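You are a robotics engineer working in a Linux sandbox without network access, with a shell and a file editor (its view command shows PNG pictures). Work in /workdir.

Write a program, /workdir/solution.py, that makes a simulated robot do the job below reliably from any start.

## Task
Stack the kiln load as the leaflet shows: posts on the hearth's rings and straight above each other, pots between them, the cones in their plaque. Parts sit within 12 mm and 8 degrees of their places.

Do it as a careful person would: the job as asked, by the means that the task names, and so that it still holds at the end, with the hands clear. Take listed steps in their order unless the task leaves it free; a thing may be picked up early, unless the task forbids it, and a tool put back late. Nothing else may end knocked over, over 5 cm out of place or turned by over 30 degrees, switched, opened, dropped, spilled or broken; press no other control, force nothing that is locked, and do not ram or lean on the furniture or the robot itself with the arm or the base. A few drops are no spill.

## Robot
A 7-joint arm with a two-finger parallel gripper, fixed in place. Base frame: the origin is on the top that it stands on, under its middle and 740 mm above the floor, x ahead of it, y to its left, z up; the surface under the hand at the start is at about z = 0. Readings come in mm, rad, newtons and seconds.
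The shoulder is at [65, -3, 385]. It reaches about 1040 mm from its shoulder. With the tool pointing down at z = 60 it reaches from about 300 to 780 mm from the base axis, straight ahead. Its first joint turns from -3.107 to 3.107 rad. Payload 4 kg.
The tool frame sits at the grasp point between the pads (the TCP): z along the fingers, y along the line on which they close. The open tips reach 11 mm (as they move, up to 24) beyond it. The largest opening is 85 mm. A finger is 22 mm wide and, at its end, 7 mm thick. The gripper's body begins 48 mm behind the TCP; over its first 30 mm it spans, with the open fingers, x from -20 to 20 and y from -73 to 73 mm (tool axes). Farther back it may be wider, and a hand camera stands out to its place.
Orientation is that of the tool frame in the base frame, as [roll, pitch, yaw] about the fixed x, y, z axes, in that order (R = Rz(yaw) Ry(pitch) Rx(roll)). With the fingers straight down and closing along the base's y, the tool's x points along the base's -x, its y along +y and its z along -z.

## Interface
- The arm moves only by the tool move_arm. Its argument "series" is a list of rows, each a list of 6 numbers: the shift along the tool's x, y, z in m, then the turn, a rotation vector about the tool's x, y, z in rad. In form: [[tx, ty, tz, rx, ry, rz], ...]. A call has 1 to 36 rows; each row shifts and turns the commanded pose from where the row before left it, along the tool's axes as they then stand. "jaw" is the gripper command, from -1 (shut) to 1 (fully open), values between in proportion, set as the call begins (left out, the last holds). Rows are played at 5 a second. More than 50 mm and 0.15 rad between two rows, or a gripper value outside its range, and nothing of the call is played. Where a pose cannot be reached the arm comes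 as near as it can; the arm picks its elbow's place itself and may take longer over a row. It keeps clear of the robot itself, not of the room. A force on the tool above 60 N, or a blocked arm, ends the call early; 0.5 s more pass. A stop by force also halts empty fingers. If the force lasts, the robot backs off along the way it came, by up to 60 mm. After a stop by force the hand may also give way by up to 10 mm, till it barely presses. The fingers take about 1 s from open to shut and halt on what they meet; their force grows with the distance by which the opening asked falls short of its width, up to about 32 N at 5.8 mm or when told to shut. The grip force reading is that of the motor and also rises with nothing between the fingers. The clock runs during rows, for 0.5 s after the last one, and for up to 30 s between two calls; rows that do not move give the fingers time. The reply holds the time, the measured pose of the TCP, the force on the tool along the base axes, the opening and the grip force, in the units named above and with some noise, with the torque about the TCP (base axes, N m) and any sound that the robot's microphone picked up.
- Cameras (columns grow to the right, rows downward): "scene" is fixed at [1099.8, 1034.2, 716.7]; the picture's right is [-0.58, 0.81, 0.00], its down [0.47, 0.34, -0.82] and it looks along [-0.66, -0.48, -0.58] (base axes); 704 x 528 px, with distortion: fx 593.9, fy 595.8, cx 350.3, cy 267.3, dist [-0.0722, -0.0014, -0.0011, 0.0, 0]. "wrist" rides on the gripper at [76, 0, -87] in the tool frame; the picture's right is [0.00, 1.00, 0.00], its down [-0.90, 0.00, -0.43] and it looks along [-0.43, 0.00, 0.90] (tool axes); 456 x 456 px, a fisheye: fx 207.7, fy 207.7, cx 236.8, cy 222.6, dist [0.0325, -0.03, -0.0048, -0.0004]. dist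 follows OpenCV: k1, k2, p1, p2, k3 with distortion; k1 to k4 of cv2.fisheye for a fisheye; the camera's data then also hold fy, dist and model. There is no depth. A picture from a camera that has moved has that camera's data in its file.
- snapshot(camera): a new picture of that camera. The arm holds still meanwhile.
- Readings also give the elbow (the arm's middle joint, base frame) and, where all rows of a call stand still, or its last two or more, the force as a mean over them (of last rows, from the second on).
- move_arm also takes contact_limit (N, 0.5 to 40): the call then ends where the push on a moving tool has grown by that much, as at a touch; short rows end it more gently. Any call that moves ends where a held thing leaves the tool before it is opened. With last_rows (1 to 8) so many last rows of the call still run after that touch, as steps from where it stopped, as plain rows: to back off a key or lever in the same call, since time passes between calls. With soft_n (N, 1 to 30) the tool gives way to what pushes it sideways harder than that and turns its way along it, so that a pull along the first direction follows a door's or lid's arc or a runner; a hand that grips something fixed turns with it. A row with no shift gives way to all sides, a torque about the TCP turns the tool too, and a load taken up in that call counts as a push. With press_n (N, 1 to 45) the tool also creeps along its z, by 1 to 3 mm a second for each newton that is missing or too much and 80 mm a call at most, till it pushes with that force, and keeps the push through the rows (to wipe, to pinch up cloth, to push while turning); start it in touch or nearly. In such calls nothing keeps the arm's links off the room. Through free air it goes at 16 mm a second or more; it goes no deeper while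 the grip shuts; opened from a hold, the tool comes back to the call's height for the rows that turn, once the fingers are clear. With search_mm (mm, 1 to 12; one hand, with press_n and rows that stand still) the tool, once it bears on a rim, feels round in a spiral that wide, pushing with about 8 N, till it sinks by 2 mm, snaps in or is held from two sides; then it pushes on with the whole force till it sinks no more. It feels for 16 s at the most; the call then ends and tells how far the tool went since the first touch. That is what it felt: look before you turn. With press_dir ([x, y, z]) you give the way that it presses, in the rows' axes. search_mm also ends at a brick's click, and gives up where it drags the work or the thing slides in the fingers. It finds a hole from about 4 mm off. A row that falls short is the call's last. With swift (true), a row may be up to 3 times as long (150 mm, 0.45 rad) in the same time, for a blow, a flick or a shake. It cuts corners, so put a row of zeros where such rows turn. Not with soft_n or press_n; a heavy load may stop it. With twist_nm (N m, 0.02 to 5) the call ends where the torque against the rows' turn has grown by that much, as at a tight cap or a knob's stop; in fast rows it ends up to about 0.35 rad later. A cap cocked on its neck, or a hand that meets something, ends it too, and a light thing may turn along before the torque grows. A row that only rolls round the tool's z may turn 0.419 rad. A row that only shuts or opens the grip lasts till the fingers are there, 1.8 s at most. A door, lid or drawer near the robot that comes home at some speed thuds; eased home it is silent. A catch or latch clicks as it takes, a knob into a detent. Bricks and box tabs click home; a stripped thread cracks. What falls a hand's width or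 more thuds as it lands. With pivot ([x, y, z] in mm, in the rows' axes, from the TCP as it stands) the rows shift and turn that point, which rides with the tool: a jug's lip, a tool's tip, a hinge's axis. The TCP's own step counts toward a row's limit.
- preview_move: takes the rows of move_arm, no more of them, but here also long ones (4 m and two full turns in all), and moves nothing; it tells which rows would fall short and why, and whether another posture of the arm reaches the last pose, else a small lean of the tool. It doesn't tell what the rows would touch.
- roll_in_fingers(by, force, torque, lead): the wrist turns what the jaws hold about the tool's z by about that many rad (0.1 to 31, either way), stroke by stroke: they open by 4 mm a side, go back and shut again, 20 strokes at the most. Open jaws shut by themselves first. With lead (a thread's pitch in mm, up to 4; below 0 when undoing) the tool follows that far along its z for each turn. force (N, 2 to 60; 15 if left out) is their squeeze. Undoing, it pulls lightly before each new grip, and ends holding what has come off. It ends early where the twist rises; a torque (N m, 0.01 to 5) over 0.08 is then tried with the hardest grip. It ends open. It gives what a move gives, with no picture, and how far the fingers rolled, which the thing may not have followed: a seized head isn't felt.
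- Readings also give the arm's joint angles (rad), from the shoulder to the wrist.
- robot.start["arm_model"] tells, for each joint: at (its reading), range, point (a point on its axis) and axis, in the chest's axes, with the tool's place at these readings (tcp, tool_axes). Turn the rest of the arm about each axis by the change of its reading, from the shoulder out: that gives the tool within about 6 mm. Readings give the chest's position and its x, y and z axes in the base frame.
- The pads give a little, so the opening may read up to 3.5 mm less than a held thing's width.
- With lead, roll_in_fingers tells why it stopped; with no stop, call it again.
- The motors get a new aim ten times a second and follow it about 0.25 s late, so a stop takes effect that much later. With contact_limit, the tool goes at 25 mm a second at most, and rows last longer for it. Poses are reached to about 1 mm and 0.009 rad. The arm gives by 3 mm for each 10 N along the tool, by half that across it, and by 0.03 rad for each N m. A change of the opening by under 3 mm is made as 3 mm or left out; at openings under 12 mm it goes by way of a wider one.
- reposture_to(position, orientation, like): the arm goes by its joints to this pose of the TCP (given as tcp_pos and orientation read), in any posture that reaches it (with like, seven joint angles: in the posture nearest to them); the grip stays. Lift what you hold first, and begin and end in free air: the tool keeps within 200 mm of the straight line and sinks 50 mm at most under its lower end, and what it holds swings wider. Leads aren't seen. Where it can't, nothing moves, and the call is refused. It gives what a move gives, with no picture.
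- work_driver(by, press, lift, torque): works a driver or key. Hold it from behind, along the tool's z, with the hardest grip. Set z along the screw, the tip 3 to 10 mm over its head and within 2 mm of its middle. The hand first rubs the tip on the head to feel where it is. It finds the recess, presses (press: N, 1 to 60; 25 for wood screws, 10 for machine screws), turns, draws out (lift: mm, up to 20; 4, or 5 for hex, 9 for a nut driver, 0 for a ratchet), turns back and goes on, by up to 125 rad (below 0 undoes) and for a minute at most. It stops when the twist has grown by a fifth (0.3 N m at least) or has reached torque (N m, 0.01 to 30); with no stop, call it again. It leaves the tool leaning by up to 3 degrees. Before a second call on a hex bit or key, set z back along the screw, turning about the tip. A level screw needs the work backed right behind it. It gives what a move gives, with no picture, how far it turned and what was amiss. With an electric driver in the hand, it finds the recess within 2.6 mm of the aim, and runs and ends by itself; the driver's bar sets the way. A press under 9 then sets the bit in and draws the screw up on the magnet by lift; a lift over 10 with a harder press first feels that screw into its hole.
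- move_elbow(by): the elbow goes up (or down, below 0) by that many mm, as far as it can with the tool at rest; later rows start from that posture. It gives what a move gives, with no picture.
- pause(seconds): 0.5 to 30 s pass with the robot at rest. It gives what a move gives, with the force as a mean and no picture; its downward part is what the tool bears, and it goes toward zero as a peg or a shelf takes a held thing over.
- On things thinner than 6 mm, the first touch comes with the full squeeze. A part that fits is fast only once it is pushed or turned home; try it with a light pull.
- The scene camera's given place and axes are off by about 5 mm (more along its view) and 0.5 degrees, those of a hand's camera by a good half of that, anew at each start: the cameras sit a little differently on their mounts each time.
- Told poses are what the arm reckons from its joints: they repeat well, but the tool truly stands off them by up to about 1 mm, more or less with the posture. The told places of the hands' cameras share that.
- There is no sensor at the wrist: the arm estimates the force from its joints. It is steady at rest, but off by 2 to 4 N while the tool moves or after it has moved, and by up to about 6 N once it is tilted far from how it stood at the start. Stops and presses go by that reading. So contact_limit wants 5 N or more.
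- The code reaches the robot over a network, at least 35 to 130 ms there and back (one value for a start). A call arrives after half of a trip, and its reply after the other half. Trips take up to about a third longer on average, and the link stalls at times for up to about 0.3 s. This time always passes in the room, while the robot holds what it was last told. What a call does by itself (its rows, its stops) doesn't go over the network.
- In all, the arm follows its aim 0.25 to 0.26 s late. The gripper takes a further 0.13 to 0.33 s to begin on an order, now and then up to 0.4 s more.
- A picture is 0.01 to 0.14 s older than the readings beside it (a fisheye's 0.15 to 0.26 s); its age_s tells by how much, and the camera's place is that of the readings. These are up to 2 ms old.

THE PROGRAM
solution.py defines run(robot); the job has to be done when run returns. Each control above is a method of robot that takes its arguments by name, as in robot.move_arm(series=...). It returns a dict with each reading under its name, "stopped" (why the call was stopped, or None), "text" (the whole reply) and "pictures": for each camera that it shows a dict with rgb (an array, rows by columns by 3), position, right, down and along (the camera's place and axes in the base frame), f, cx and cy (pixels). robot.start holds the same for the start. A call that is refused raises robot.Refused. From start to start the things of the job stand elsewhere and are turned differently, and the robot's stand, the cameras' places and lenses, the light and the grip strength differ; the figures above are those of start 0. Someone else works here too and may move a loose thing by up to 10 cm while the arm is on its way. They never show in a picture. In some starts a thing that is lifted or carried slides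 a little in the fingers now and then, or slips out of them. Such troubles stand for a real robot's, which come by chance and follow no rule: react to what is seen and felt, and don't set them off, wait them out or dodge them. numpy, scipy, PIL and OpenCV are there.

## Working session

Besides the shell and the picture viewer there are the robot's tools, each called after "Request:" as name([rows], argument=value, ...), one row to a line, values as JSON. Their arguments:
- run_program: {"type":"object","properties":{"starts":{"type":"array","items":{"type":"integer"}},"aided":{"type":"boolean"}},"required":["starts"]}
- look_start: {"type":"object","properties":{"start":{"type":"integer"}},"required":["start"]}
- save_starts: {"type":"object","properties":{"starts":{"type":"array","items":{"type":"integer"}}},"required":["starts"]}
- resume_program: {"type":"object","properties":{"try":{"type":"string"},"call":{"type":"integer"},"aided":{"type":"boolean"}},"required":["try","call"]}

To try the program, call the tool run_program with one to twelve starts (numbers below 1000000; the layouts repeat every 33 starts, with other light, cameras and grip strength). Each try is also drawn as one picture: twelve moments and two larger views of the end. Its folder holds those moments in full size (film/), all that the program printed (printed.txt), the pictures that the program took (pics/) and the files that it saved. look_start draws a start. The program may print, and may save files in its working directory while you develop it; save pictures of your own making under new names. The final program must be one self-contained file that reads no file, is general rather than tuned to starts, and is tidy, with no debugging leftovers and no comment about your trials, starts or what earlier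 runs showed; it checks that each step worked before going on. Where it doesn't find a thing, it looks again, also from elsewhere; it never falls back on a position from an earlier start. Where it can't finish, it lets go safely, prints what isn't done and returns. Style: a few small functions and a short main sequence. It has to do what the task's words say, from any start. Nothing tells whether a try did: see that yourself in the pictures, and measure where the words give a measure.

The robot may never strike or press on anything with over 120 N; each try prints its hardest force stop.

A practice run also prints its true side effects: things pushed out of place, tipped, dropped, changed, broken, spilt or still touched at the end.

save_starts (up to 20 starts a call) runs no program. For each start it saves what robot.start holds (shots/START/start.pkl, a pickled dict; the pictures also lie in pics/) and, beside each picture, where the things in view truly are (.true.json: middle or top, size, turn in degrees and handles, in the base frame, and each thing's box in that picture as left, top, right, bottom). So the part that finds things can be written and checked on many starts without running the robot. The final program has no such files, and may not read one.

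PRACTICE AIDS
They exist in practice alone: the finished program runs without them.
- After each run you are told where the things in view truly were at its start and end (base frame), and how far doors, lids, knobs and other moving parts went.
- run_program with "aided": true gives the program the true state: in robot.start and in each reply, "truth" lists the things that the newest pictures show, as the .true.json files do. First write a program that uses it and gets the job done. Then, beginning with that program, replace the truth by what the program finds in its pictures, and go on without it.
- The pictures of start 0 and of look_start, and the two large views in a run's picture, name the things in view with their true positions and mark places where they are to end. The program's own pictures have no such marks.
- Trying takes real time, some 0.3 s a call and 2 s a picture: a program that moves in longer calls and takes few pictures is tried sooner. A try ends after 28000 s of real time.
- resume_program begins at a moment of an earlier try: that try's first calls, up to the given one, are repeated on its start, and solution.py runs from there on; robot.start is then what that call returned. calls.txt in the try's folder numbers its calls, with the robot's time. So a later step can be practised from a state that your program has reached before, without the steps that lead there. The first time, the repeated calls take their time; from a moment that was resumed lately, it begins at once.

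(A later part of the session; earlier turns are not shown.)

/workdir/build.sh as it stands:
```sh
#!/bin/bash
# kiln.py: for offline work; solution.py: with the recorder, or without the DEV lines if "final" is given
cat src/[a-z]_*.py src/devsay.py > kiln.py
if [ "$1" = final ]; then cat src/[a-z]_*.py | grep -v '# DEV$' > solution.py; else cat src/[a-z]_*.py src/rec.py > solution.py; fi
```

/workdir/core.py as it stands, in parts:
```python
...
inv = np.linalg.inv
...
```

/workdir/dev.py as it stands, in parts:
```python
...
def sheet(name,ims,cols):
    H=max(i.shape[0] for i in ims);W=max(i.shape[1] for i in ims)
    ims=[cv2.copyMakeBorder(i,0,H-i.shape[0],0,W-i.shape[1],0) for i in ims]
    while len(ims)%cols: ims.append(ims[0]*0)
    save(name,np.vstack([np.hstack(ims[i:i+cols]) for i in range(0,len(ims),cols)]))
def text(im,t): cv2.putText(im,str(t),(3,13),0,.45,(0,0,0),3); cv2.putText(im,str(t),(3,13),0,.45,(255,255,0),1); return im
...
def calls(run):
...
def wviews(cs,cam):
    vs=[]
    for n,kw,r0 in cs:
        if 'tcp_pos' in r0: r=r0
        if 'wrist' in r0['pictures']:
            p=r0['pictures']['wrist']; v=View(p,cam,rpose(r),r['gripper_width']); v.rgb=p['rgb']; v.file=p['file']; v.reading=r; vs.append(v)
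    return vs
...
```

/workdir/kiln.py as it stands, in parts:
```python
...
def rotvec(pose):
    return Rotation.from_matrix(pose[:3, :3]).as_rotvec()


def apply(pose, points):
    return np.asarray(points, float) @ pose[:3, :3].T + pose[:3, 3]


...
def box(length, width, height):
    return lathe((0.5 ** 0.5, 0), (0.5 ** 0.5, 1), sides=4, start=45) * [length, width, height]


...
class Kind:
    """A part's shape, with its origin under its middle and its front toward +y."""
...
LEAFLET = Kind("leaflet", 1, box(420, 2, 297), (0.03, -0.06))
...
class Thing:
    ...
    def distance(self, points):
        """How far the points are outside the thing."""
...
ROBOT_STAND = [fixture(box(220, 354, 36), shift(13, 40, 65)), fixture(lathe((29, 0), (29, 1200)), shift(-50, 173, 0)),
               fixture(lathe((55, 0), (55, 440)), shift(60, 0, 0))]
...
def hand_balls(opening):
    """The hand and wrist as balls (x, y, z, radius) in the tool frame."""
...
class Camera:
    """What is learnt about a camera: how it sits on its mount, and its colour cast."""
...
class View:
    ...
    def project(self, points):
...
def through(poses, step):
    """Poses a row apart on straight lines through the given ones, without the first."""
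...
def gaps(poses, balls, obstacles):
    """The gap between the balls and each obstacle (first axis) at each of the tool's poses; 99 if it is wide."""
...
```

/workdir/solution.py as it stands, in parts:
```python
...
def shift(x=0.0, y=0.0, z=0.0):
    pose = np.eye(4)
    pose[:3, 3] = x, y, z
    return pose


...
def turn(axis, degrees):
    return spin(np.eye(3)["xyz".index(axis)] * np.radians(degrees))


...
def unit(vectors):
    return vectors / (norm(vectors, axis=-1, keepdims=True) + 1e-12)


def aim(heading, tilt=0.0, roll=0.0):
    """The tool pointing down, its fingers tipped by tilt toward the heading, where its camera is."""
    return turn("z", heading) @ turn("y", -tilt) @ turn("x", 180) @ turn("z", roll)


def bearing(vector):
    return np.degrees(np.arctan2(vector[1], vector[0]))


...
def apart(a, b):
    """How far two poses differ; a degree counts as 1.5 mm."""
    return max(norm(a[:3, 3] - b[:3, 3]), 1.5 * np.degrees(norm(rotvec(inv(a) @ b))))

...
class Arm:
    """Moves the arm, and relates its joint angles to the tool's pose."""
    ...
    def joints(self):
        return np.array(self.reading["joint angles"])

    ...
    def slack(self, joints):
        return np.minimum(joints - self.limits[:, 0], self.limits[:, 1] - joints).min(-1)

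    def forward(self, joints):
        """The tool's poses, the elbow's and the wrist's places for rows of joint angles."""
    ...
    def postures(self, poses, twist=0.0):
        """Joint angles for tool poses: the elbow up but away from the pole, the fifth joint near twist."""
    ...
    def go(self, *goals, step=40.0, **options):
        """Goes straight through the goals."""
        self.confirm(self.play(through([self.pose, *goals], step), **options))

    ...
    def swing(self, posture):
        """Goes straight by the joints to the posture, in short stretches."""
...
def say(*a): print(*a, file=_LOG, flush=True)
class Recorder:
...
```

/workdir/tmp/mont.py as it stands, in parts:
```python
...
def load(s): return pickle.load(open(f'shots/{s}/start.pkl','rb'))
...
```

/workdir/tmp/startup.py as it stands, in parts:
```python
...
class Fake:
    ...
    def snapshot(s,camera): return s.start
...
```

```bash
cd /workdir; python - <<'E'
import glob,pickle
for f in sorted(glob.glob('runs/0[12]*/calls.pkl')):
    fh=open(f,'rb'); v=None
    while 1:
        try: n,kw,r=pickle.load(fh)
        except EOFError: break
        v=r.get('hardest press of base, trunk or arm so far',v)
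    if v: print(f,v)
E
./build.sh; cat >> solution.py <<'E'

def run(robot):
    robot = Recorder(robot); arm = Arm(robot); Arm.play = _play
    r = max(norm(arm.pose[:2, 3]), 520)
    arm.go(shift(z=max(330 - arm.pose[2, 3], 0)) @ arm.pose)
    b = bearing(arm.pose[:3, 3])
    arm.go(turn('z', 45 - b) @ shift(*(unit(arm.pose[:3, 3] * [1, 1, 0]) * r - arm.pose[:3, 3] * [1, 1, 0])) @ arm.pose)
    arm.swing(arm.postures((turn('z', 45) @ shift(480, 0, 420) @ aim(0))[None])[0])
    for pose in (shift(520, 230, 620) @ aim(-60, 105), shift(420, 180, 640) @ aim(-90, 112), shift(620, 200, 600) @ aim(-80, 112)):
        try:
            q = arm.postures(pose[None], arm.joints[4])[0]; say(q, arm.slack(q)); arm.swing(q); arm.go(arm.pose)
        except Trouble as t: say(t)
        robot.snapshot(camera='wrist')
E
python - <<'E'
from dev import *
class M: start=lib.load(14)
a=Arm(M)
for pose in (shift(520, 230, 620) @ aim(-60, 105), shift(420, 180, 640) @ aim(-90, 112), shift(620, 200, 600) @ aim(-80, 112)):
    q=a.postures(pose[None]); print(q,a.slack(q),a.forward(q)[1:],apart(a.forward(q)[0][0],pose))
E
```

```text
runs/023_start0/calls.pkl 40 N
runs/023_start7/calls.pkl 51 N
[[ 1.    0.79  0.    1.25 -1.54 -2.11  1.18]] [-0.07] (array([[220.03, 252.01, 681.52]]), array([[370.52, 488.9 , 539.9 ]])) 2.2914314707516465e-13
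[[ 0.91  0.83  0.    1.22  1.56  2.54 -1.86]] [-0.5] (array([[249.62, 246.  , 668.85]]), array([[420.  , 466.96, 524.06]])) 2.1457920056692358e-13
[[ 0.76  1.2   0.    0.54 -1.22 -2.17  1.63]] [-0.13] (array([[345.04, 269.68, 536.99]]), array([[570.17, 482.6 , 484.06]])) 1.4210854715202004e-13
```

```bash
cd /workdir; python - <<'E'
import warnings; warnings.filterwarnings('ignore')
from dev import *
class M: start=lib.load(14)
a=Arm(M); out=[]
for x,y,z,h,t,r in product(range(250,700,50),range(150,500,50),range(400,800,50),range(-130,0,10),(90,105,120,135),(0,)):
    pose=shift(x,y,z)@aim(h,t,r); cam=apply(pose,(76,0,-87)); al=pose[:3,:3]@[-.43,0,.9]
    ang=np.degrees(np.arccos(unit(np.array([300,-130,700])-cam)@unit(al)))
    if ang<30: out.append((ang,x,y,z,h,t,pose))
P=np.array([o[-1] for o in out]); q=a.postures(P); s=a.slack(q)*(norm(a.forward(q)[0][:,:3,3]-P[:,:3,3],axis=1)<1)*(q[:,3]>0.4)
k=[i for i in np.argsort([o[0] for o in out]) if s[i]>0.12]
for i in k[:60:4]: print(out[i][:6],q[i])
E
```

```text
(no output)
```

```bash
cd /workdir; python - <<'E'
import warnings; warnings.filterwarnings('ignore')
from dev import *
class M: start=lib.load(14)
a=Arm(M); out=[]
for x,y,z,h,t,r in product(range(400,800,50),range(100,400,50),range(450,850,50),range(-130,0,10),(75,90,105,120),(0,90,-90,180)):
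    pose=shift(x,y,z)@aim(h,t,r); cam=apply(pose,(76,0,-87)); al=pose[:3,:3]@[-.43,0,.9]
    ang=np.degrees(np.arccos(unit(np.array([300,-130,720])-cam)@unit(al)))
    if ang<45: out.append((ang,x,y,z,h,t,r,pose))
P=np.array([o[-1] for o in out]); q=a.postures(P); s=a.slack(q)*(norm(a.forward(q)[0][:,:3,3]-P[:,:3,3],axis=1)<1)*(q[:,3]>0.4)
k=[i for i in np.argsort([o[0] for o in out]) if s[i]>0.1]
for i in k[:60:5]: print(np.array(out[i][:7]),q[i])
E
```

```text
[ 36.49 400.   150.   450.   -60.    90.   180.  ] [1.15 0.71 0.   1.81 1.04 1.92 0.53]
[ 37.21 400.   100.   450.   -50.   105.   -90.  ] [ 1.15  0.8   0.    2.15  1.17  1.91 -1.39]
[ 37.61 400.   200.   600.   -40.    90.   -90.  ] [ 1.32  0.37  0.    1.8   1.31  1.93 -0.65]
[ 38.19 400.   250.   550.   -40.    90.   -90.  ] [ 1.35  0.54  0.    1.71  1.26  1.93 -0.73]
[ 38.47 450.   100.   550.   -60.    90.   -90.  ] [ 1.    0.49  0.    1.79  1.24  1.93 -0.77]
[ 38.81 400.   100.   450.   -60.    90.   180.  ] [1.1  0.64 0.   1.97 1.06 1.85 0.46]
[ 39.02 400.   150.   450.   -60.    90.   -90.  ] [ 1.15  0.71  0.    1.81  1.04  1.92 -1.04]
[ 39.22 550.   150.   700.   -60.    90.   -90.  ] [ 0.89  0.56  0.    1.14  1.52  1.94 -0.14]
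[ 39.41 400.   100.   700.   -40.    75.   -90.  ] [ 1.21 -0.    0.    1.65  1.27  1.87 -0.17]
[ 39.5 450.  100.  500.  -50.  105.  -90. ] [ 1.03  0.68  0.    2.07  1.36  1.94 -1.18]
[ 39.67 400.   100.   800.   -40.    90.   -90.  ] [ 1.24  0.    0.    1.58  1.56  1.94 -0.02]
[ 39.89 550.   150.   650.   -60.    90.   -90.  ] [ 0.89  0.59  0.    1.26  1.47  1.93 -0.29]
```

```bash
cd /workdir; ./build.sh; cat >> solution.py <<'E'

def run(robot):
    robot = Recorder(robot); arm = Arm(robot); Arm.play = _play
    r = max(norm(arm.pose[:2, 3]), 520)
    arm.go(shift(z=max(330 - arm.pose[2, 3], 0)) @ arm.pose)
    b = bearing(arm.pose[:3, 3])
    arm.go(turn('z', 55 - b) @ shift(*(unit(arm.pose[:3, 3] * [1, 1, 0]) * r - arm.pose[:3, 3] * [1, 1, 0])) @ arm.pose)
    arm.swing(arm.postures((turn('z', 55) @ shift(480, 0, 420) @ aim(0))[None])[0])
    for pose in (shift(400, 250, 550) @ aim(-40, 90, -90), shift(550, 150, 700) @ aim(-60, 90, -90)):
        try:
            q = arm.postures(pose[None])[0]; say(q, arm.slack(q)); arm.swing(q); arm.go(arm.pose)
        except Trouble as t: say(t)
        robot.snapshot(camera='wrist')
E
```

```text
(no output)
```

Request:
run_program(starts=[2027,2011,14], aided=true)

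```text
start 2027: the program ran to its end; ended at 23 s after 10 calls; force stops 0; side effects: none; picture: runs/028_start2027/film.png
truly, at the start (base frame, mm): tall kiln post middle [539.0, 319.0, 42.0], turned 6.0 degrees; sake cup middle [609.0, 305.0, 35.0], turned 89.0 degrees; tall kiln post middle [548.0, 400.0, 42.0], turned -180.0 degrees; sake cup middle [613.0, 407.0, 35.0], turned 180.0 degrees; tall kiln post middle [548.0, 475.0, 42.0], turned -180.0 degrees; sake cup middle [613.0, 489.0, 35.0], turned -180.0 degrees; round kiln shelf middle [750.0, 380.0, 56.0], turned -180.0 degrees; short kiln post middle [252.0, 325.0, 32.0], turned 180.0 degrees; sauce dish middle [142.0, 273.0, 20.0], turned -81.0 degrees; short kiln post middle [252.0, 400.0, 32.0], turned 180.0 degrees; sauce dish middle [187.0, 407.0, 26.0], turned -180.0 degrees; short kiln post middle [242.0, 468.0, 32.0], turned 102.0 degrees; sauce dish middle [187.0, 489.0, 26.0], turned -180.0 degrees; round kiln shelf middle [50.0, 380.0, 56.0], turned -180.0 degrees; bud vase middle [634.0, 568.0, 43.0], turned -65.0 degrees; bud vase middle [748.0, 560.0, 43.0], turned 159.0 degrees
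truly, at the end (base frame, mm): tall kiln post middle [539.0, 319.0, 42.0], turned 6.0 degrees; sake cup middle [609.0, 305.0, 35.0], turned 89.0 degrees; tall kiln post middle [548.0, 400.0, 42.0], turned -180.0 degrees; sake cup middle [613.0, 407.0, 35.0], turned 180.0 degrees; tall kiln post middle [548.0, 475.0, 42.0], turned -180.0 degrees; sake cup middle [613.0, 489.0, 35.0], turned -180.0 degrees; round kiln shelf middle [750.0, 380.0, 56.0], turned -180.0 degrees; short kiln post middle [252.0, 325.0, 32.0], turned 180.0 degrees; sauce dish middle [142.0, 273.0, 20.0], turned -81.0 degrees; short kiln post middle [252.0, 400.0, 32.0], turned 180.0 degrees; sauce dish middle [187.0, 407.0, 26.0], turned -180.0 degrees; short kiln post middle [242.0, 468.0, 32.0], turned 102.0 degrees; sauce dish middle [187.0, 489.0, 26.0], turned -180.0 degrees; round kiln shelf middle [50.0, 380.0, 56.0], turned -180.0 degrees; bud vase middle [634.0, 568.0, 43.0], turned -65.0 degrees; bud vase middle [748.0, 560.0, 43.0], turned 159.0 degrees

start 2011: the program ran to its end; ended at 22 s after 10 calls; force stops 0; side effects: none; picture: runs/028_start2011/film.png
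truly, at the start (base frame, mm): tall kiln post middle [548.0, 275.0, 42.0], turned -180.0 degrees; sake cup middle [673.0, 200.0, 23.0], turned -89.0 degrees; tall kiln post middle [548.0, 350.0, 42.0], turned -180.0 degrees; sake cup middle [613.0, 357.0, 35.0], turned -180.0 degrees; tall kiln post middle [542.0, 407.0, 42.0], turned 81.0 degrees; sake cup middle [613.0, 439.0, 35.0], turned -180.0 degrees; round kiln shelf middle [750.0, 330.0, 56.0], turned -180.0 degrees; short kiln post middle [252.0, 275.0, 32.0], turned 180.0 degrees; sauce dish middle [187.0, 275.0, 26.0], turned -180.0 degrees; short kiln post middle [252.0, 350.0, 32.0], turned 180.0 degrees; sauce dish middle [397.0, 525.0, 26.0], turned -104.0 degrees; short kiln post middle [252.0, 425.0, 32.0], turned -180.0 degrees; sauce dish middle [181.0, 348.0, 26.0], turned 141.0 degrees; round kiln shelf middle [50.0, 330.0, 56.0], turned -180.0 degrees; bud vase middle [757.0, 547.0, 43.0], turned 117.0 degrees; bud vase middle [629.0, 508.0, 43.0], turned 168.0 degrees
truly, at the end (base frame, mm): tall kiln post middle [548.0, 275.0, 42.0], turned -180.0 degrees; sake cup middle [673.0, 200.0, 23.0], turned -89.0 degrees; tall kiln post middle [548.0, 350.0, 42.0], turned -180.0 degrees; sake cup middle [613.0, 357.0, 35.0], turned -180.0 degrees; tall kiln post middle [542.0, 407.0, 42.0], turned 81.0 degrees; sake cup middle [613.0, 439.0, 35.0], turned -180.0 degrees; round kiln shelf middle [750.0, 330.0, 56.0], turned -180.0 degrees; short kiln post middle [252.0, 275.0, 32.0], turned 180.0 degrees; sauce dish middle [187.0, 275.0, 26.0], turned -180.0 degrees; short kiln post middle [252.0, 350.0, 32.0], turned 180.0 degrees; sauce dish middle [397.0, 525.0, 26.0], turned -104.0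 degrees; short kiln post middle [252.0, 425.0, 32.0], turned -180.0 degrees; sauce dish middle [181.0, 348.0, 26.0], turned 141.0 degrees; round kiln shelf middle [50.0, 330.0, 56.0], turned -180.0 degrees; bud vase middle [757.0, 547.0, 43.0], turned 117.0 degrees; bud vase middle [629.0, 508.0, 43.0], turned 168.0 degrees

start 14: the program ran to its end; ended at 20 s after 10 calls; force stops 0; side effects: none; picture: runs/028_start14/film.png
truly, at the start (base frame, mm): tall kiln post middle [539.0, 319.0, 42.0], turned 6.0 degrees; sake cup middle [609.0, 305.0, 35.0], turned 89.0 degrees; tall kiln post middle [548.0, 400.0, 42.0], turned -180.0 degrees; sake cup middle [613.0, 407.0, 35.0], turned 180.0 degrees; tall kiln post middle [548.0, 475.0, 42.0], turned -180.0 degrees; sake cup middle [613.0, 489.0, 35.0], turned -180.0 degrees; round kiln shelf middle [750.0, 380.0, 56.0], turned -180.0 degrees; short kiln post middle [252.0, 325.0, 32.0], turned 180.0 degrees; sauce dish middle [142.0, 273.0, 20.0], turned -81.0 degrees; short kiln post middle [252.0, 400.0, 32.0], turned 180.0 degrees; sauce dish middle [187.0, 407.0, 26.0], turned -180.0 degrees; short kiln post middle [242.0, 468.0, 32.0], turned 102.0 degrees; sauce dish middle [187.0, 489.0, 26.0], turned -180.0 degrees; round kiln shelf middle [50.0, 380.0, 56.0], turned -180.0 degrees; bud vase middle [634.0, 568.0, 43.0], turned -65.0 degrees; bud vase middle [748.0, 560.0, 43.0], turned 159.0 degrees
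truly, at the end (base frame, mm): tall kiln post middle [539.0, 319.0, 42.0], turned 6.0 degrees; sake cup middle [609.0, 305.0, 35.0], turned 89.0 degrees; tall kiln post middle [548.0, 400.0, 42.0], turned -180.0 degrees; sake cup middle [613.0, 407.0, 35.0], turned 180.0 degrees; tall kiln post middle [548.0, 475.0, 42.0], turned -180.0 degrees; sake cup middle [613.0, 489.0, 35.0], turned -180.0 degrees; round kiln shelf middle [750.0, 380.0, 56.0], turned -180.0 degrees; short kiln post middle [252.0, 325.0, 32.0], turned 180.0 degrees; sauce dish middle [142.0, 273.0, 20.0], turned -81.0 degrees; short kiln post middle [252.0, 400.0, 32.0], turned 180.0 degrees; sauce dish middle [187.0, 407.0, 26.0], turned -180.0 degrees; short kiln post middle [242.0, 468.0, 32.0], turned 102.0 degrees; sauce dish middle [187.0, 489.0, 26.0], turned -180.0 degrees; round kiln shelf middle [50.0, 380.0, 56.0], turned -180.0 degrees; bud vase middle [634.0, 568.0, 43.0], turned -65.0 degrees; bud vase middle [748.0, 560.0, 43.0], turned 159.0 degrees
```

```bash
cd /workdir; python - <<'E'
from dev import *
ims=[]
for r in ('028_start2027','028_start2011','028_start14'):
    for v in wviews(calls(r),Camera())[1:]:
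        im=v.rgb.copy()
        for p,c in (((228,-18,770),(255,0,0)),((473,-24,459),(0,255,0))):
            cv2.circle(im,[int(x) for x in v.project(np.array([p],float))[0]],3,c,-1)
        ims.append(text(im,r))
sheet('a',[ims[i] for i in (0,2,4,1,3,5)],3)
E
```

```text
(no output)
```

View /workdir/tmp/a.png

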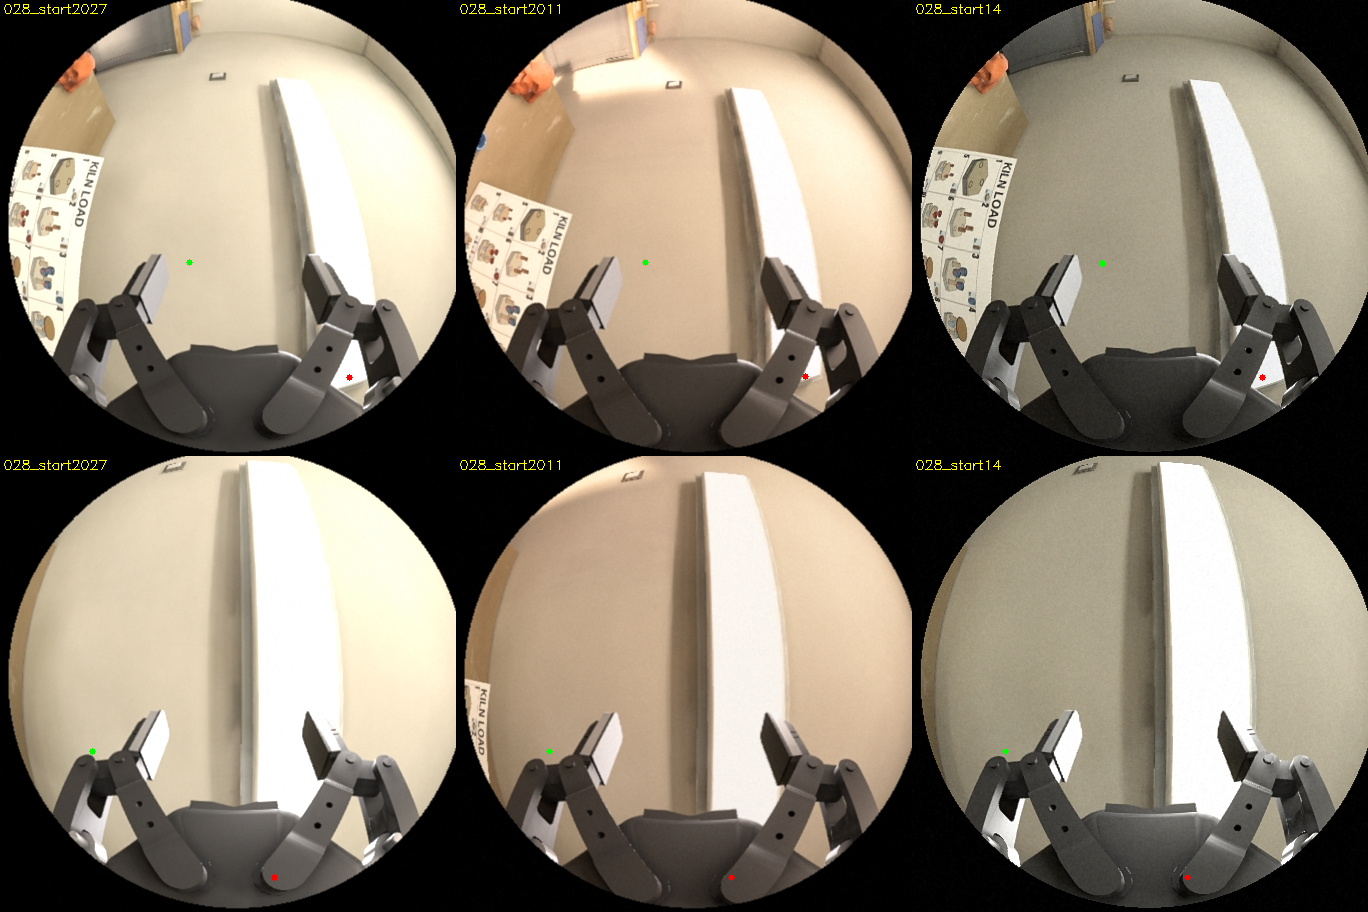

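```bash
cd /workdir; python - <<'E'
from dev import *
from scipy.optimize import least_squares
ims=[]
for r,obs in (('028_start2011',[[(275,89),(247,17)],[(303,89),(290,17)]]),('028_start14',[[(277,81),(247,6)],[(306,82),(293,8)]])):
    vs=wviews(calls(r),Camera())[1:]
    for o in obs:
        s=least_squares(lambda p:np.concatenate([v.project(p[None])[0]-px for v,px in zip(vs,o)]),[900,-80,750]); print(r,s.x,s.fun)
    L=Thing(Kind('l',1,box(1000,100,4),(0,0)),shift(720,-80 if r[-2:]=='14' else -130,775)@turn('x',-90))
    for v in vs: ims.append(cv2.resize(v.rgb,None,fx=1.5,fy=1.5,interpolation=cv2.INTER_CUBIC))
    # edges along x: pixel -> best (y,z)
    for name,pxs in (('low edge',[(307,220),(254,200)]),('high edge',[(352,220),(340,200)])) if r[-2:]=='14' else (('low edge',[(304,220),(252,200)]),('high edge',[(346,220),(329,200)])):
        s=least_squares(lambda p:np.concatenate([v.project(np.array([[x,p[0],p[1]]]))[0]-px for v,px,x in zip(vs,pxs,p[2:])]),[-80,750,600,600]); print(r,name,s.x,s.fun)
    v=vs[0]; px=(340,388) if r[-2:]=='14' else (350,383)
    y=-75 if r[-2:]=='14' else -125
    s=least_squares(lambda p:v.project(np.array([[p[0],y,p[1]]]))[0]-px,[200,750]); print('near end',s.x)
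E
python - <<'E'
from dev import *
LAY=pickle.load(open('tmp/layouts.pkl','rb'))
for n,d in LAY.items(): print(n,d['H'][:2,3].round(),round(bearing(d['H'][:3,0])),end='; ')
print()
for run in ('022_start1012','022_start130','024_start2011','025_start2012','023_start11','023_start7'):
    n=int(run.split('start')[1])%33; L=Thing(LEAFLET,LAY[n]['L']); f=open(f'runs/{run}/calls.pkl','rb'); a=None; i=-1
    while 1:
        try: nm,kw,r=pickle.load(f); i+=1
        except EOFError: break
        if a is None:
            class M: start=r
            a=Arm(M)
        k=[k for k in r if 'leant' in k]
        if k:
            _,e,w=a.forward(np.array([r['joint angles']])); ax=np.linspace(e[0],w[0],40); d=L.distance(ax)
            print(run,i,k[0][4:13],k[0][-4:],'leaflet dist',d.min().round(),'at',d.argmin(),'elbow',e[0].round())
E
```

```text
028_start2011 [1318.86 -144.59  733.97] [ 0.03 -0.55 -0.01  0.48]
028_start2011 [1438.8  -189.18  912.95] [ 0.12 -0.8  -0.12  0.73]
028_start2011 low edge [-112.28  726.51  606.03  644.04] [ 0. -0.  0.  0.]
028_start2011 high edge [-266.88  952.81  679.08  677.28] [-0. -0. -0.  0.]
near end [163.17 833.77]
028_start14 [1330.63  -98.94  733.74] [ 0.11 -0.78 -0.05  0.71]
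028_start14 [1495.85 -163.37  931.92] [ 0.23 -0.89 -0.22  0.85]
028_start14 low edge [-107.13  730.06  605.89  642.58] [ 0.  0. -0.  0.]
028_start14 high edge [-360.78 1038.76  728.14  695.85] [0. 0. 0. 0.]
near end [183.94 776.91]
0 [450. 400.] 0; 2 [450. 400.] 0; 3 [350. 400.] 0; 4 [450. 300.] 0; 5 [450. 400.] 0; 6 [450. 400.] 0; 7 [450. 400.] 0; 8 [450. 400.] 0; 9 [450. 400.] 0; 10 [450. 400.] 0; 11 [450. 400.] 0; 12 [450. 400.] 0; 13 [400. 400.] 0; 14 [400. 400.] 0; 15 [ 531. -106.] -45; 16 [450. 400.] 0; 17 [450. 400.] 0; 18 [450. 400.] 0; 19 [450. 400.] 0; 20 [450. 400.] 0; 21 [450. 400.] 0; 22 [450. 400.] 0; 23 [450. 400.] 0; 24 [450. 400.] 0; 25 [450. 400.] 0; 26 [450. 400.] 0; 27 [400. 400.] 0; 28 [450. 400.] 0; 29 [450. 300.] 0; 30 [450. 400.] 0; 31 [400. 350.] 0; 32 [450. 300.] 0; 34 [450. 400.] 0; 
022_start1012 137 forearm l  9 N leaflet dist 32.0 at 25 elbow [477.  26. 435.]
022_start1012 138 forearm l  6 N leaflet dist 33.0 at 25 elbow [478.  22. 433.]
022_start1012 139 forearm l  6 N leaflet dist 32.0 at 25 elbow [478.  22. 432.]
022_start1012 140 forearm l  7 N leaflet dist 62.0 at 29 elbow [469.  27. 482.]
022_start130 159 forearm l 10 N leaflet dist 24.0 at 31 elbow [474. -18. 459.]
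022_start130 160 forearm l 10 N leaflet dist 24.0 at 31 elbow [474. -18. 459.]
022_start130 161 forearm l 11 N leaflet dist 23.0 at 31 elbow [474. -22. 458.]
022_start130 162 forearm l 10 N leaflet dist 23.0 at 31 elbow [474. -22. 458.]
022_start130 163 forearm l 10 N leaflet dist 68.0 at 39 elbow [449.  -9. 546.]
022_start130 195 forearm l  5 N leaflet dist 24.0 at 31 elbow [474. -21. 456.]
022_start130 196 forearm l  5 N leaflet dist 24.0 at 31 elbow [474. -21. 456.]
022_start130 197 forearm l  5 N leaflet dist 45.0 at 35 elbow [463. -13. 506.]
024_start2011 133 forearm l 13 N leaflet dist 25.0 at 31 elbow [469. -38. 479.]
024_start2011 135 forearm l 11 N leaflet dist 25.0 at 31 elbow [474. -19. 459.]
024_start2011 136 forearm l 10 N leaflet dist 25.0 at 31 elbow [474. -19. 459.]
024_start2011 137 forearm l 13 N leaflet dist 24.0 at 31 elbow [474. -22. 458.]
024_start2011 138 forearm l 13 N leaflet dist 43.0 at 35 elbow [463. -15. 506.]
025_start2012 170 forearm l 19 N leaflet dist 38.0 at 36 elbow [474. -50. 441.]
025_start2012 171 forearm l 19 N leaflet dist 37.0 at 36 elbow [474. -50. 441.]
025_start2012 172 forearm l 18 N leaflet dist 80.0 at 37 elbow [462. -69. 490.]
023_start11 210 forearm l  9 N leaflet dist 26.0 at 31 elbow [476.  -6. 446.]
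023_start7 366 forearm l 28 N leaflet dist 49.0 at 39 elbow [428. -64. 578.]
023_start7 367 forearm l 27 N leaflet dist 49.0 at 39 elbow [428. -64. 578.]
023_start7 368 forearm l 30 N leaflet dist 49.0 at 39 elbow [428. -64. 578.]
023_start7 369 forearm l 30 N leaflet dist 49.0 at 39 elbow [428. -64. 578.]
023_start7 370 forearm l 29 N leaflet dist 101.0 at 39 elbow [399. -67. 625.]
023_start7 372 upper arm 60 N leaflet dist 108.0 at 39 elbow [390. -81. 632.]
023_start7 373 upper arm 15 N leaflet dist 113.0 at 39 elbow [376.  24. 661.]
```

```bash
cd /workdir
cat tmp/kin.py; cat tmp/startup.py; python - <<'E'
from dev import *
LAY=pickle.load(open('tmp/layouts.pkl','rb')); LAY[1]=LAY[34]
S={}
for d in glob.glob('shots/*'): n=int(d.split('/')[1]); S[n]={k:v for k,v in lib.load(n).items() if k!='pictures'}
for f in glob.glob('runs/0*/calls.pkl'):
    if '026_' in f: continue
    try: r=pickle.load(open(f,'rb'))[2]
    except Exception: continue
    if 'arm_model' in r: S[int(f.split('start')[1].split('/')[0])]={k:v for k,v in r.items() if k!='pictures'}
pickle.dump(S,open('tmp/starts.pkl','wb')); print(len(S))
rows=[]
for n,r in S.items():
    H=LAY[n%33]['H']; e=apply(inv(H),r['elbow']); rows.append((e[1],n,np.array(r['tcp_pos']).round(),round(bearing(r['tcp_pos'])),np.array(r['joint angles']),np.array(r['elbow']).round()))
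rows.sort(key=lambda x:x[0])
for x in rows[:14]+rows[-8:]: print(round(x[0]),*x[1:])
B=np.array([x[3] for x in rows]); print(np.percentile(B,[0,10,50,90,100]), np.percentile([x[2][2] for x in rows],[0,10,50,90,100]), np.percentile([norm(x[2][:2]) for x in rows],[0,10,50,90,100]))
E
```

```text
import re,numpy as np
from lib import *
from motion import *
from scipy.spatial.transform import Rotation as Rot
st=load(0); m=st['arm_model']; P=np.array(m['point'])+st['chest position']; A=np.array(m['axis']); A/=np.linalg.norm(A,axis=1,keepdims=True); q0=np.array(m['at'])
def fk(q):
    R=np.eye(3); t=np.zeros(3); ps=[];ax=[]
    for p,a,d in zip(P,A,q-q0):
        ps.append(R@p+t); ax.append(R@a); Q=Rot.from_rotvec(a*d).as_matrix(); t=t+R@(p-Q@p); R=R@Q
    return R@(np.array(m['tcp'])+st['chest position'])+t,R@np.array(m['tool_axes']).T,np.array(ps),np.array(ax)
def step(q,p,R,W):
    for _ in range(3):
        t,Q,ps,ax=fk(q); J=np.vstack([np.cross(ax,t-ps).T/1000,ax.T*.3]); e=np.r_[(p-t)/1000,Rot.from_matrix(R@Q.T).as_rotvec()*.3]
        q=q+W*(J.T@np.linalg.solve((J*W)@J.T+1e-5*np.eye(6),e))
    return q
if __name__=='__main__':
    qs=[np.array(json.loads(re.search(r'q (\[.*?\])',l).group(1))) for l in open('runs/005_start0/printed.txt') if l.startswith('go')]
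    np.set_printoptions(precision=2,suppress=True,linewidth=200)
    for a,b in zip(qs,qs[1:]):
        p,R,_,_=fk(a); p2,R2,ps,_=fk(b); w=Rot.from_matrix(R.T@R2).as_rotvec(); q=a
        for s in np.linspace(0,1,30): q=step(q,p+(p2-p)*s,R@Rot.from_rotvec(w*s).as_matrix(),np.ones(7))
        print(b,q-b,ps[3].round())
    print(fk(np.zeros(7))[2].round(1),fk(np.zeros(7))[3],fk(np.zeros(7))[:2])
import sys,warnings; warnings.filterwarnings('ignore')
from dev import *
import kiln
class Fake:
    class Refused(Exception): pass
    count=0
    def __init__(s,start): s.start=start; s.r=dict(start); s.pose=rpose(start); s.t=0
    def reply(s,q):
        s.r={**s.r,'tcp_pos':s.pose[:3,3],'orientation':Rotation.from_matrix(s.pose[:3,:3]).as_euler('xyz'),'joint angles':q,'stopped':None}; return s.r
    def move_arm(s,series,jaw=None,**k):
        for r in series: s.pose=s.pose@shift(*np.array(r[:3])*1000)@spin(r[3:])
        return s.reply(s.arm.postures(s.pose[None],s.r['joint angles'][4])[0])
    def reposture_to(s,position,orientation,like):
        s.t+=.8+np.abs(np.array(like)-s.r['joint angles']).max()/.35
        s.pose=rpose({'tcp_pos':position,'orientation':orientation}); return s.reply(like)
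    def snapshot(s,camera): return s.start
class Done(Exception): pass
for n in sys.argv[1:]:
    f=Fake(lib.load(int(n))); b=Bench(f); f.arm=b.arm; sv=b.survey; res=[]
    kiln.say=lambda *a: res.append(np.round([max(a[1]),np.sort(a[1])[-2],a[2]],2)) if 'board' in a[0] else 0
    def survey(l): res.append(len(sv(l))); res.append(round(f.t)); res.append(len(sv(LOOKOUTS[1]))); raise Done
    b.survey=survey
    try: b.get_bearings()
    except Done: print(n,b.hearth.pose[:2,3].round(),round(bearing(b.hearth.pose[:3,0])),*res,flush=True)
    except Trouble as t: print(n,'TROUBLE',t,res)
110
-421 1014 [419. 128. 364.] 17 [-0.13  0.28 -0.6   1.73  0.17  1.19  2.63] [169. -21. 791.]
-412 2027 [527. 135. 314.] 14 [-0.03  0.55 -0.49  1.49  0.27  1.16  2.63] [277. -12. 745.]
-411 2006 [483. 159. 280.] 18 [-0.02  0.54 -0.57  1.67  0.33  1.03  2.48] [271. -11. 749.]
-411 6 [508. 123. 269.] 14 [-0.02  0.55 -0.44  1.64  0.27  1.01  2.64] [278. -11. 745.]
-409 2030 [526. 134. 355.] 14 [-0.02  0.51 -0.47  1.41  0.23  1.28  2.67] [261.  -9. 754.]
-409 5 [525. 141. 277.] 15 [-0.01  0.59 -0.49  1.56  0.3   1.07  2.59] [292.  -9. 736.]
-408 2010 [480.  76. 323.] 9 [-0.01  0.38 -0.26  1.69  0.1   1.09  2.86] [213.  -8. 777.]
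-407 1003 [426. 138. 346.] 18 [-0.01  0.3  -0.48  1.75  0.15  1.13  2.63] [180.  -7. 788.]
-403 116 [555.  85. 312.] 9 [ 0.01  0.55 -0.25  1.44  0.14  1.17  2.85] [279.  -3. 744.]
-400 2033 [410. 171. 259.] 23 [ 0.04  0.44 -0.56  1.9   0.3   0.88  2.39] [236.   0. 767.]
-394 2004 [507. 195. 261.] 21 [ 0.05  0.64 -0.59  1.57  0.39  1.05  2.4 ] [309.   6. 724.]
-391 1015 [424. 204. 315.] 26 [ 0.09  0.41 -0.58  1.73  0.25  1.08  2.39] [225.   9. 772.]
-390 2001 [482. 212. 340.] 24 [ 0.08  0.52 -0.61  1.49  0.3   1.23  2.41] [265.  10. 752.]
-361 1012 [516. 234. 262.] 24 [ 0.17  0.67 -0.51  1.48  0.35  1.08  2.39] [316.  39. 716.]
-158 122 [163. 519. 273.] 73 [ 1.36  0.63 -0.02  1.41  0.01  1.1   1.76] [117. 242. 724.]
-154 125 [540.  68. 303.] 7 [ 0.87  0.89  1.45  1.56 -0.89  1.48 -2.52] [282. 246. 645.]
-148 2017 [ 85. 422. 306.] 79 [ 1.44  0.38 -0.1   1.74  0.04  1.03  1.59] [ 86. 152. 777.]
-142 32 [ 57. 456. 368.] 83 [ 1.52  0.39 -0.08  1.5   0.03  1.25  1.54] [ 73. 158. 775.]
-114 114 [ 496. -182.  369.] -20 [ 0.07  0.48  0.73  1.46 -0.32  1.32 -2.45] [257.   6. 757.]
-93 1005 [505. 211. 336.] 23 [ 0.07  0.57 -0.62  1.42  0.34  1.25  2.42] [284.   8. 741.]
-80 4 [ 70. 512. 316.] 82 [ 1.5   0.56 -0.09  1.4   0.05  1.19  1.55] [ 82. 220. 743.]
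-35 2028 [542. -40. 287.] -4 [ 0.4   0.61  0.78  1.58 -0.46  1.15 -2.66] [287.  88. 728.]
[-25.   14.   46.   83.1 100. ] [259.  272.8 319.  365.1 370. ] [418.52 443.89 507.19 543.82 588.71]
```

```bash
cd /workdir; cat > tmp/opening.py <<'E'
import warnings; warnings.filterwarnings('ignore')
from dev import *
S=pickle.load(open('tmp/starts.pkl','rb')); LAY=pickle.load(open('tmp/layouts.pkl','rb')); LAY[1]=LAY[34]
def track(a,q,poses):
    out=[]
    for P in poses:
        for _ in range(3):
            T=a.forward(q+np.r_[np.zeros((1,7)),np.eye(7)*1e-5])[0]
            d=lambda A,B: np.r_[(A[:3,3]-B[:3,3])/1000,.3*rotvec(A@inv(B))]
            J=np.array([d(t,T[0]) for t in T[1:]]).T/1e-5
            q=q+J.T@np.linalg.solve(J@J.T+1e-5*np.eye(6),d(P,T[0]))
        out.append(q)
    return np.array(out)
def opening(a,mode):
    q=a.joints; pose=a.forward(q[None])[0][0]; Q=[q[None]]
    def line(goal):
        nonlocal q,pose
        Q.append(track(a,q,through([pose,goal],10))); q=Q[-1][-1]; pose=goal
    line(shift(z=max(280-pose[2,3],0))@pose)
    if mode=='B':
        q2=q+np.eye(7)[0]*max(0.6-q[0],0); Q.append(np.linspace(q,q2,10)); q=q2; pose=a.forward(q[None])[0][0]
    b=bearing(pose[:3,3]); ready=turn('z',np.clip(b,{'old':-99,'A':45,'B':-99}[mode],60))@shift(480,0,390)@aim(0)
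    line(shift(*(ready-pose)[:3,3])@pose)
    Q.append(np.linspace(q,a.postures(ready[None])[0],20)); return np.vstack(Q)
if __name__=='__main__':
  for mode in ('old','A','B'):
    rows=[]
    for n,r in S.items():
        class M: start=r
        a=Arm(M); Q=opening(a,mode); P,e,w=a.forward(Q); H=LAY[n%33]['H']; y=apply(inv(H),e)[:,1]-(apply(inv(H),e[0])-apply(inv(H),r['elbow']))[1]
        L=Thing(LEAFLET,LAY[n%33]['L']); g=gaps(P,hand_balls(85),[L,*ROBOT_STAND[1:]]).min(1)
        pole=ROBOT_STAND[1].distance(np.r_[np.linspace(a.shoulder+0*e,e,9),np.linspace(e,w,9)]).min()
        rows.append((n,y.min(),y.min()-y[0],*g,pole,a.slack(Q).min(),P[:,2,3].min()))
    R=np.array(rows); print(mode)
    print(' elbow',R[np.argsort(R[:,1])[:6],:3].round().tolist())
    for k,nm in ((3,'leaflet'),(4,'hand-pole'),(6,'arm-pole'),(7,'slack'),(8,'z')): print(' ',nm,R[np.argsort(R[:,k])[:4]][:,[0,k]].round(2).tolist())
E
OMP_NUM_THREADS=1 python tmp/opening.py
```

```text
old
 elbow [[1014.0, -421.0, 0.0], [2027.0, -420.0, -8.0], [2006.0, -420.0, -9.0], [5.0, -420.0, -11.0], [6.0, -418.0, -7.0], [2030.0, -417.0, -8.0]]
  leaflet [[6.0, 14.47], [5.0, 29.08], [2027.0, 45.71], [116.0, 46.38]]
  hand-pole [[3.0, 99.0], [1009.0, 99.0], [23.0, 99.0], [1019.0, 99.0]]
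  arm-pole [[1009.0, 57.29], [2016.0, 57.68], [1008.0, 57.96], [16.0, 62.47]]
  slack [[1009.0, 0.13], [1008.0, 0.13], [2016.0, 0.13], [16.0, 0.16]]
  z [[2033.0, 256.09], [2012.0, 256.21], [2004.0, 256.86], [1012.0, 258.12]]
A
 elbow [[1014.0, -421.0, 0.0], [2027.0, -412.0, 0.0], [6.0, -412.0, -1.0], [2006.0, -411.0, -0.0], [5.0, -409.0, -0.0], [2030.0, -409.0, 0.0]]
  leaflet [[6.0, 14.47], [5.0, 29.08], [2027.0, 45.71], [116.0, 46.28]]
  hand-pole [[3.0, 99.0], [1009.0, 99.0], [23.0, 99.0], [1019.0, 99.0]]
  arm-pole [[1009.0, 57.29], [2016.0, 57.68], [1008.0, 57.96], [16.0, 62.47]]
  slack [[15.0, -0.94], [114.0, -0.81], [2028.0, -0.67], [128.0, -0.62]]
  z [[2033.0, 256.09], [2012.0, 256.21], [2004.0, 256.86], [1012.0, 258.12]]
B
 elbow [[1014.0, -421.0, 0.0], [2027.0, -412.0, 0.0], [6.0, -412.0, -1.0], [2006.0, -411.0, -0.0], [5.0, -409.0, -0.0], [2030.0, -409.0, 0.0]]
  leaflet [[6.0, 14.47], [5.0, 29.08], [116.0, 44.36], [2027.0, 45.71]]
  hand-pole [[3.0, 99.0], [1009.0, 99.0], [23.0, 99.0], [1019.0, 99.0]]
  arm-pole [[1009.0, 57.29], [2016.0, 57.68], [1008.0, 57.96], [16.0, 62.47]]
  slack [[1009.0, 0.13], [1008.0, 0.13], [2016.0, 0.13], [16.0, 0.16]]
  z [[2033.0, 256.09], [2012.0, 256.21], [2004.0, 256.86], [1012.0, 258.12]]
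```

```bash
cd /workdir; cat > tmp/contacts.py <<'E'
import sys,glob,pickle
for pat in sys.argv[1:]:
  for f in sorted(glob.glob(f'runs/{pat}*/calls.pkl')):
    fh=open(f,'rb'); i=-1; ev=[]
    while 1:
        try: n,kw,r=pickle.load(fh); i+=1
        except EOFError: break
        ev+=[(i,k) for k in r if 'leant' in k or 'out of reach' in k]+[(i,r[k]) for k in ('heard',) if k in r]
        if r.get('stopped') and not (kw.get('contact_limit')==6): ev.append((i,r['stopped'][:60]))
    print(f.split('/')[1],ev)
E
python tmp/contacts.py 027; python - <<'E'
import sys; sys.path.insert(0,'tmp')
from opening import *
rows=[]
for n,r in S.items():
    class M: start=r
    a=Arm(M); Q=opening(a,'B'); P,e,w=a.forward(Q)
    pole=ROBOT_STAND[1].distance(np.r_[np.linspace(a.shoulder+0*e,e,9)[2:],np.linspace(e,w,9)]).min(0)
    rows.append((n,pole[0],pole.min(),pole.argmin(),len(Q)))
R=np.array(rows); print(R[np.argsort(R[:,2])[:10]].round())
lo=[]
for f in sorted(glob.glob('runs/02[4-7]*/calls.pkl')):
    if '026_' in f: continue
    fh=open(f,'rb'); Q=[]; a=None
    while 1:
        try: n,kw,r=pickle.load(fh)
        except EOFError: break
        if a is None:
            class M: start=r
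            a=Arm(M)
        if 'joint angles' in r: Q.append(r['joint angles'])
    n=int(f.split('start')[1].split('/')[0]); H=LAY[n%33]['H']; P,e,w=a.forward(np.array(Q))
    pole=ROBOT_STAND[1].distance(np.r_[np.linspace(a.shoulder+0*e,e,9)[2:],np.linspace(e,w,9)]).min(0)
    lo.append((n,apply(inv(H),np.r_[e,w,P[:,:3,3]])[:,0].min(),apply(inv(H),e[6:] if len(e)>6 else e)[:,1].min(),pole[4:].min() if len(e)>6 else 99))
lo=np.array(lo).round()
for k in (1,2,3): print(lo[np.argsort(lo[:,k])[:5]][:,[0,k]].tolist())
E
```

```text
027_start2023 []
027_start2024 []
027_start2025 []
027_start2026 []
027_start2027 [(2, 'the upper arm leant on something, up to 29 N'), (2, 'stopped in row 4: the arm was blocked; the commanded pose is')]
027_start2028 []
027_start2029 []
027_start2030 []
027_start2031 []
027_start2032 []
027_start2033 []
027_start2034 []
[[1009.   57.   57.    0.   62.]
 [2016.   58.   58.    0.   65.]
 [1008.   58.   58.    0.   63.]
 [  16.   62.   62.    0.   59.]
 [2014.   66.   66.    0.   57.]
 [1011.   68.   68.    0.   56.]
 [   3.   70.   70.    0.   58.]
 [1000.   72.   72.    0.   56.]
 [1017.   73.   73.    0.   59.]
 [1016.   82.   82.    0.   53.]]
[[2014.0, -450.0], [2018.0, -449.0], [2024.0, -434.0], [2007.0, -433.0], [2012.0, -433.0]]
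[[2027.0, -412.0], [2015.0, -410.0], [2021.0, -410.0], [2014.0, -407.0], [2022.0, -407.0]]
[[2007.0, 53.0], [2026.0, 53.0], [2011.0, 54.0], [2018.0, 64.0], [2012.0, 65.0]]
```

Request:
save_starts(starts=[3000,3001,3002,3003,3004,3005,3006,3007,3008,3009,3010,3011,3012,3013,3014,3015,3016,3017,3018,3019])

```text
shots/3000: start.pkl, pics/000_scene.true.json, pics/000_wrist.true.json
shots/3001: start.pkl, pics/000_scene.true.json, pics/000_wrist.true.json
shots/3002: start.pkl, pics/000_scene.true.json, pics/000_wrist.true.json
shots/3003: start.pkl, pics/000_scene.true.json, pics/000_wrist.true.json
shots/3004: start.pkl, pics/000_scene.true.json, pics/000_wrist.true.json
shots/3005: start.pkl, pics/000_scene.true.json, pics/000_wrist.true.json
shots/3006: start.pkl, pics/000_scene.true.json, pics/000_wrist.true.json
shots/3007: start.pkl, pics/000_scene.true.json, pics/000_wrist.true.json
shots/3008: start.pkl, pics/000_scene.true.json, pics/000_wrist.true.json
shots/3009: start.pkl, pics/000_scene.true.json, pics/000_wrist.true.json
shots/3010: start.pkl, pics/000_scene.true.json, pics/000_wrist.true.json
shots/3011: start.pkl, pics/000_scene.true.json, pics/000_wrist.true.json
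shots/3012: start.pkl, pics/000_scene.true.json, pics/000_wrist.true.json
shots/3013: start.pkl, pics/000_scene.true.json, pics/000_wrist.true.json
shots/3014: start.pkl, pics/000_scene.true.json, pics/000_wrist.true.json
shots/3015: start.pkl, pics/000_scene.true.json, pics/000_wrist.true.json
shots/3016: start.pkl, pics/000_scene.true.json, pics/000_wrist.true.json
shots/3017: start.pkl, pics/000_scene.true.json, pics/000_wrist.true.json
shots/3018: start.pkl, pics/000_scene.true.json, pics/000_wrist.true.json
shots/3019: start.pkl, pics/000_scene.true.json, pics/000_wrist.true.json
```

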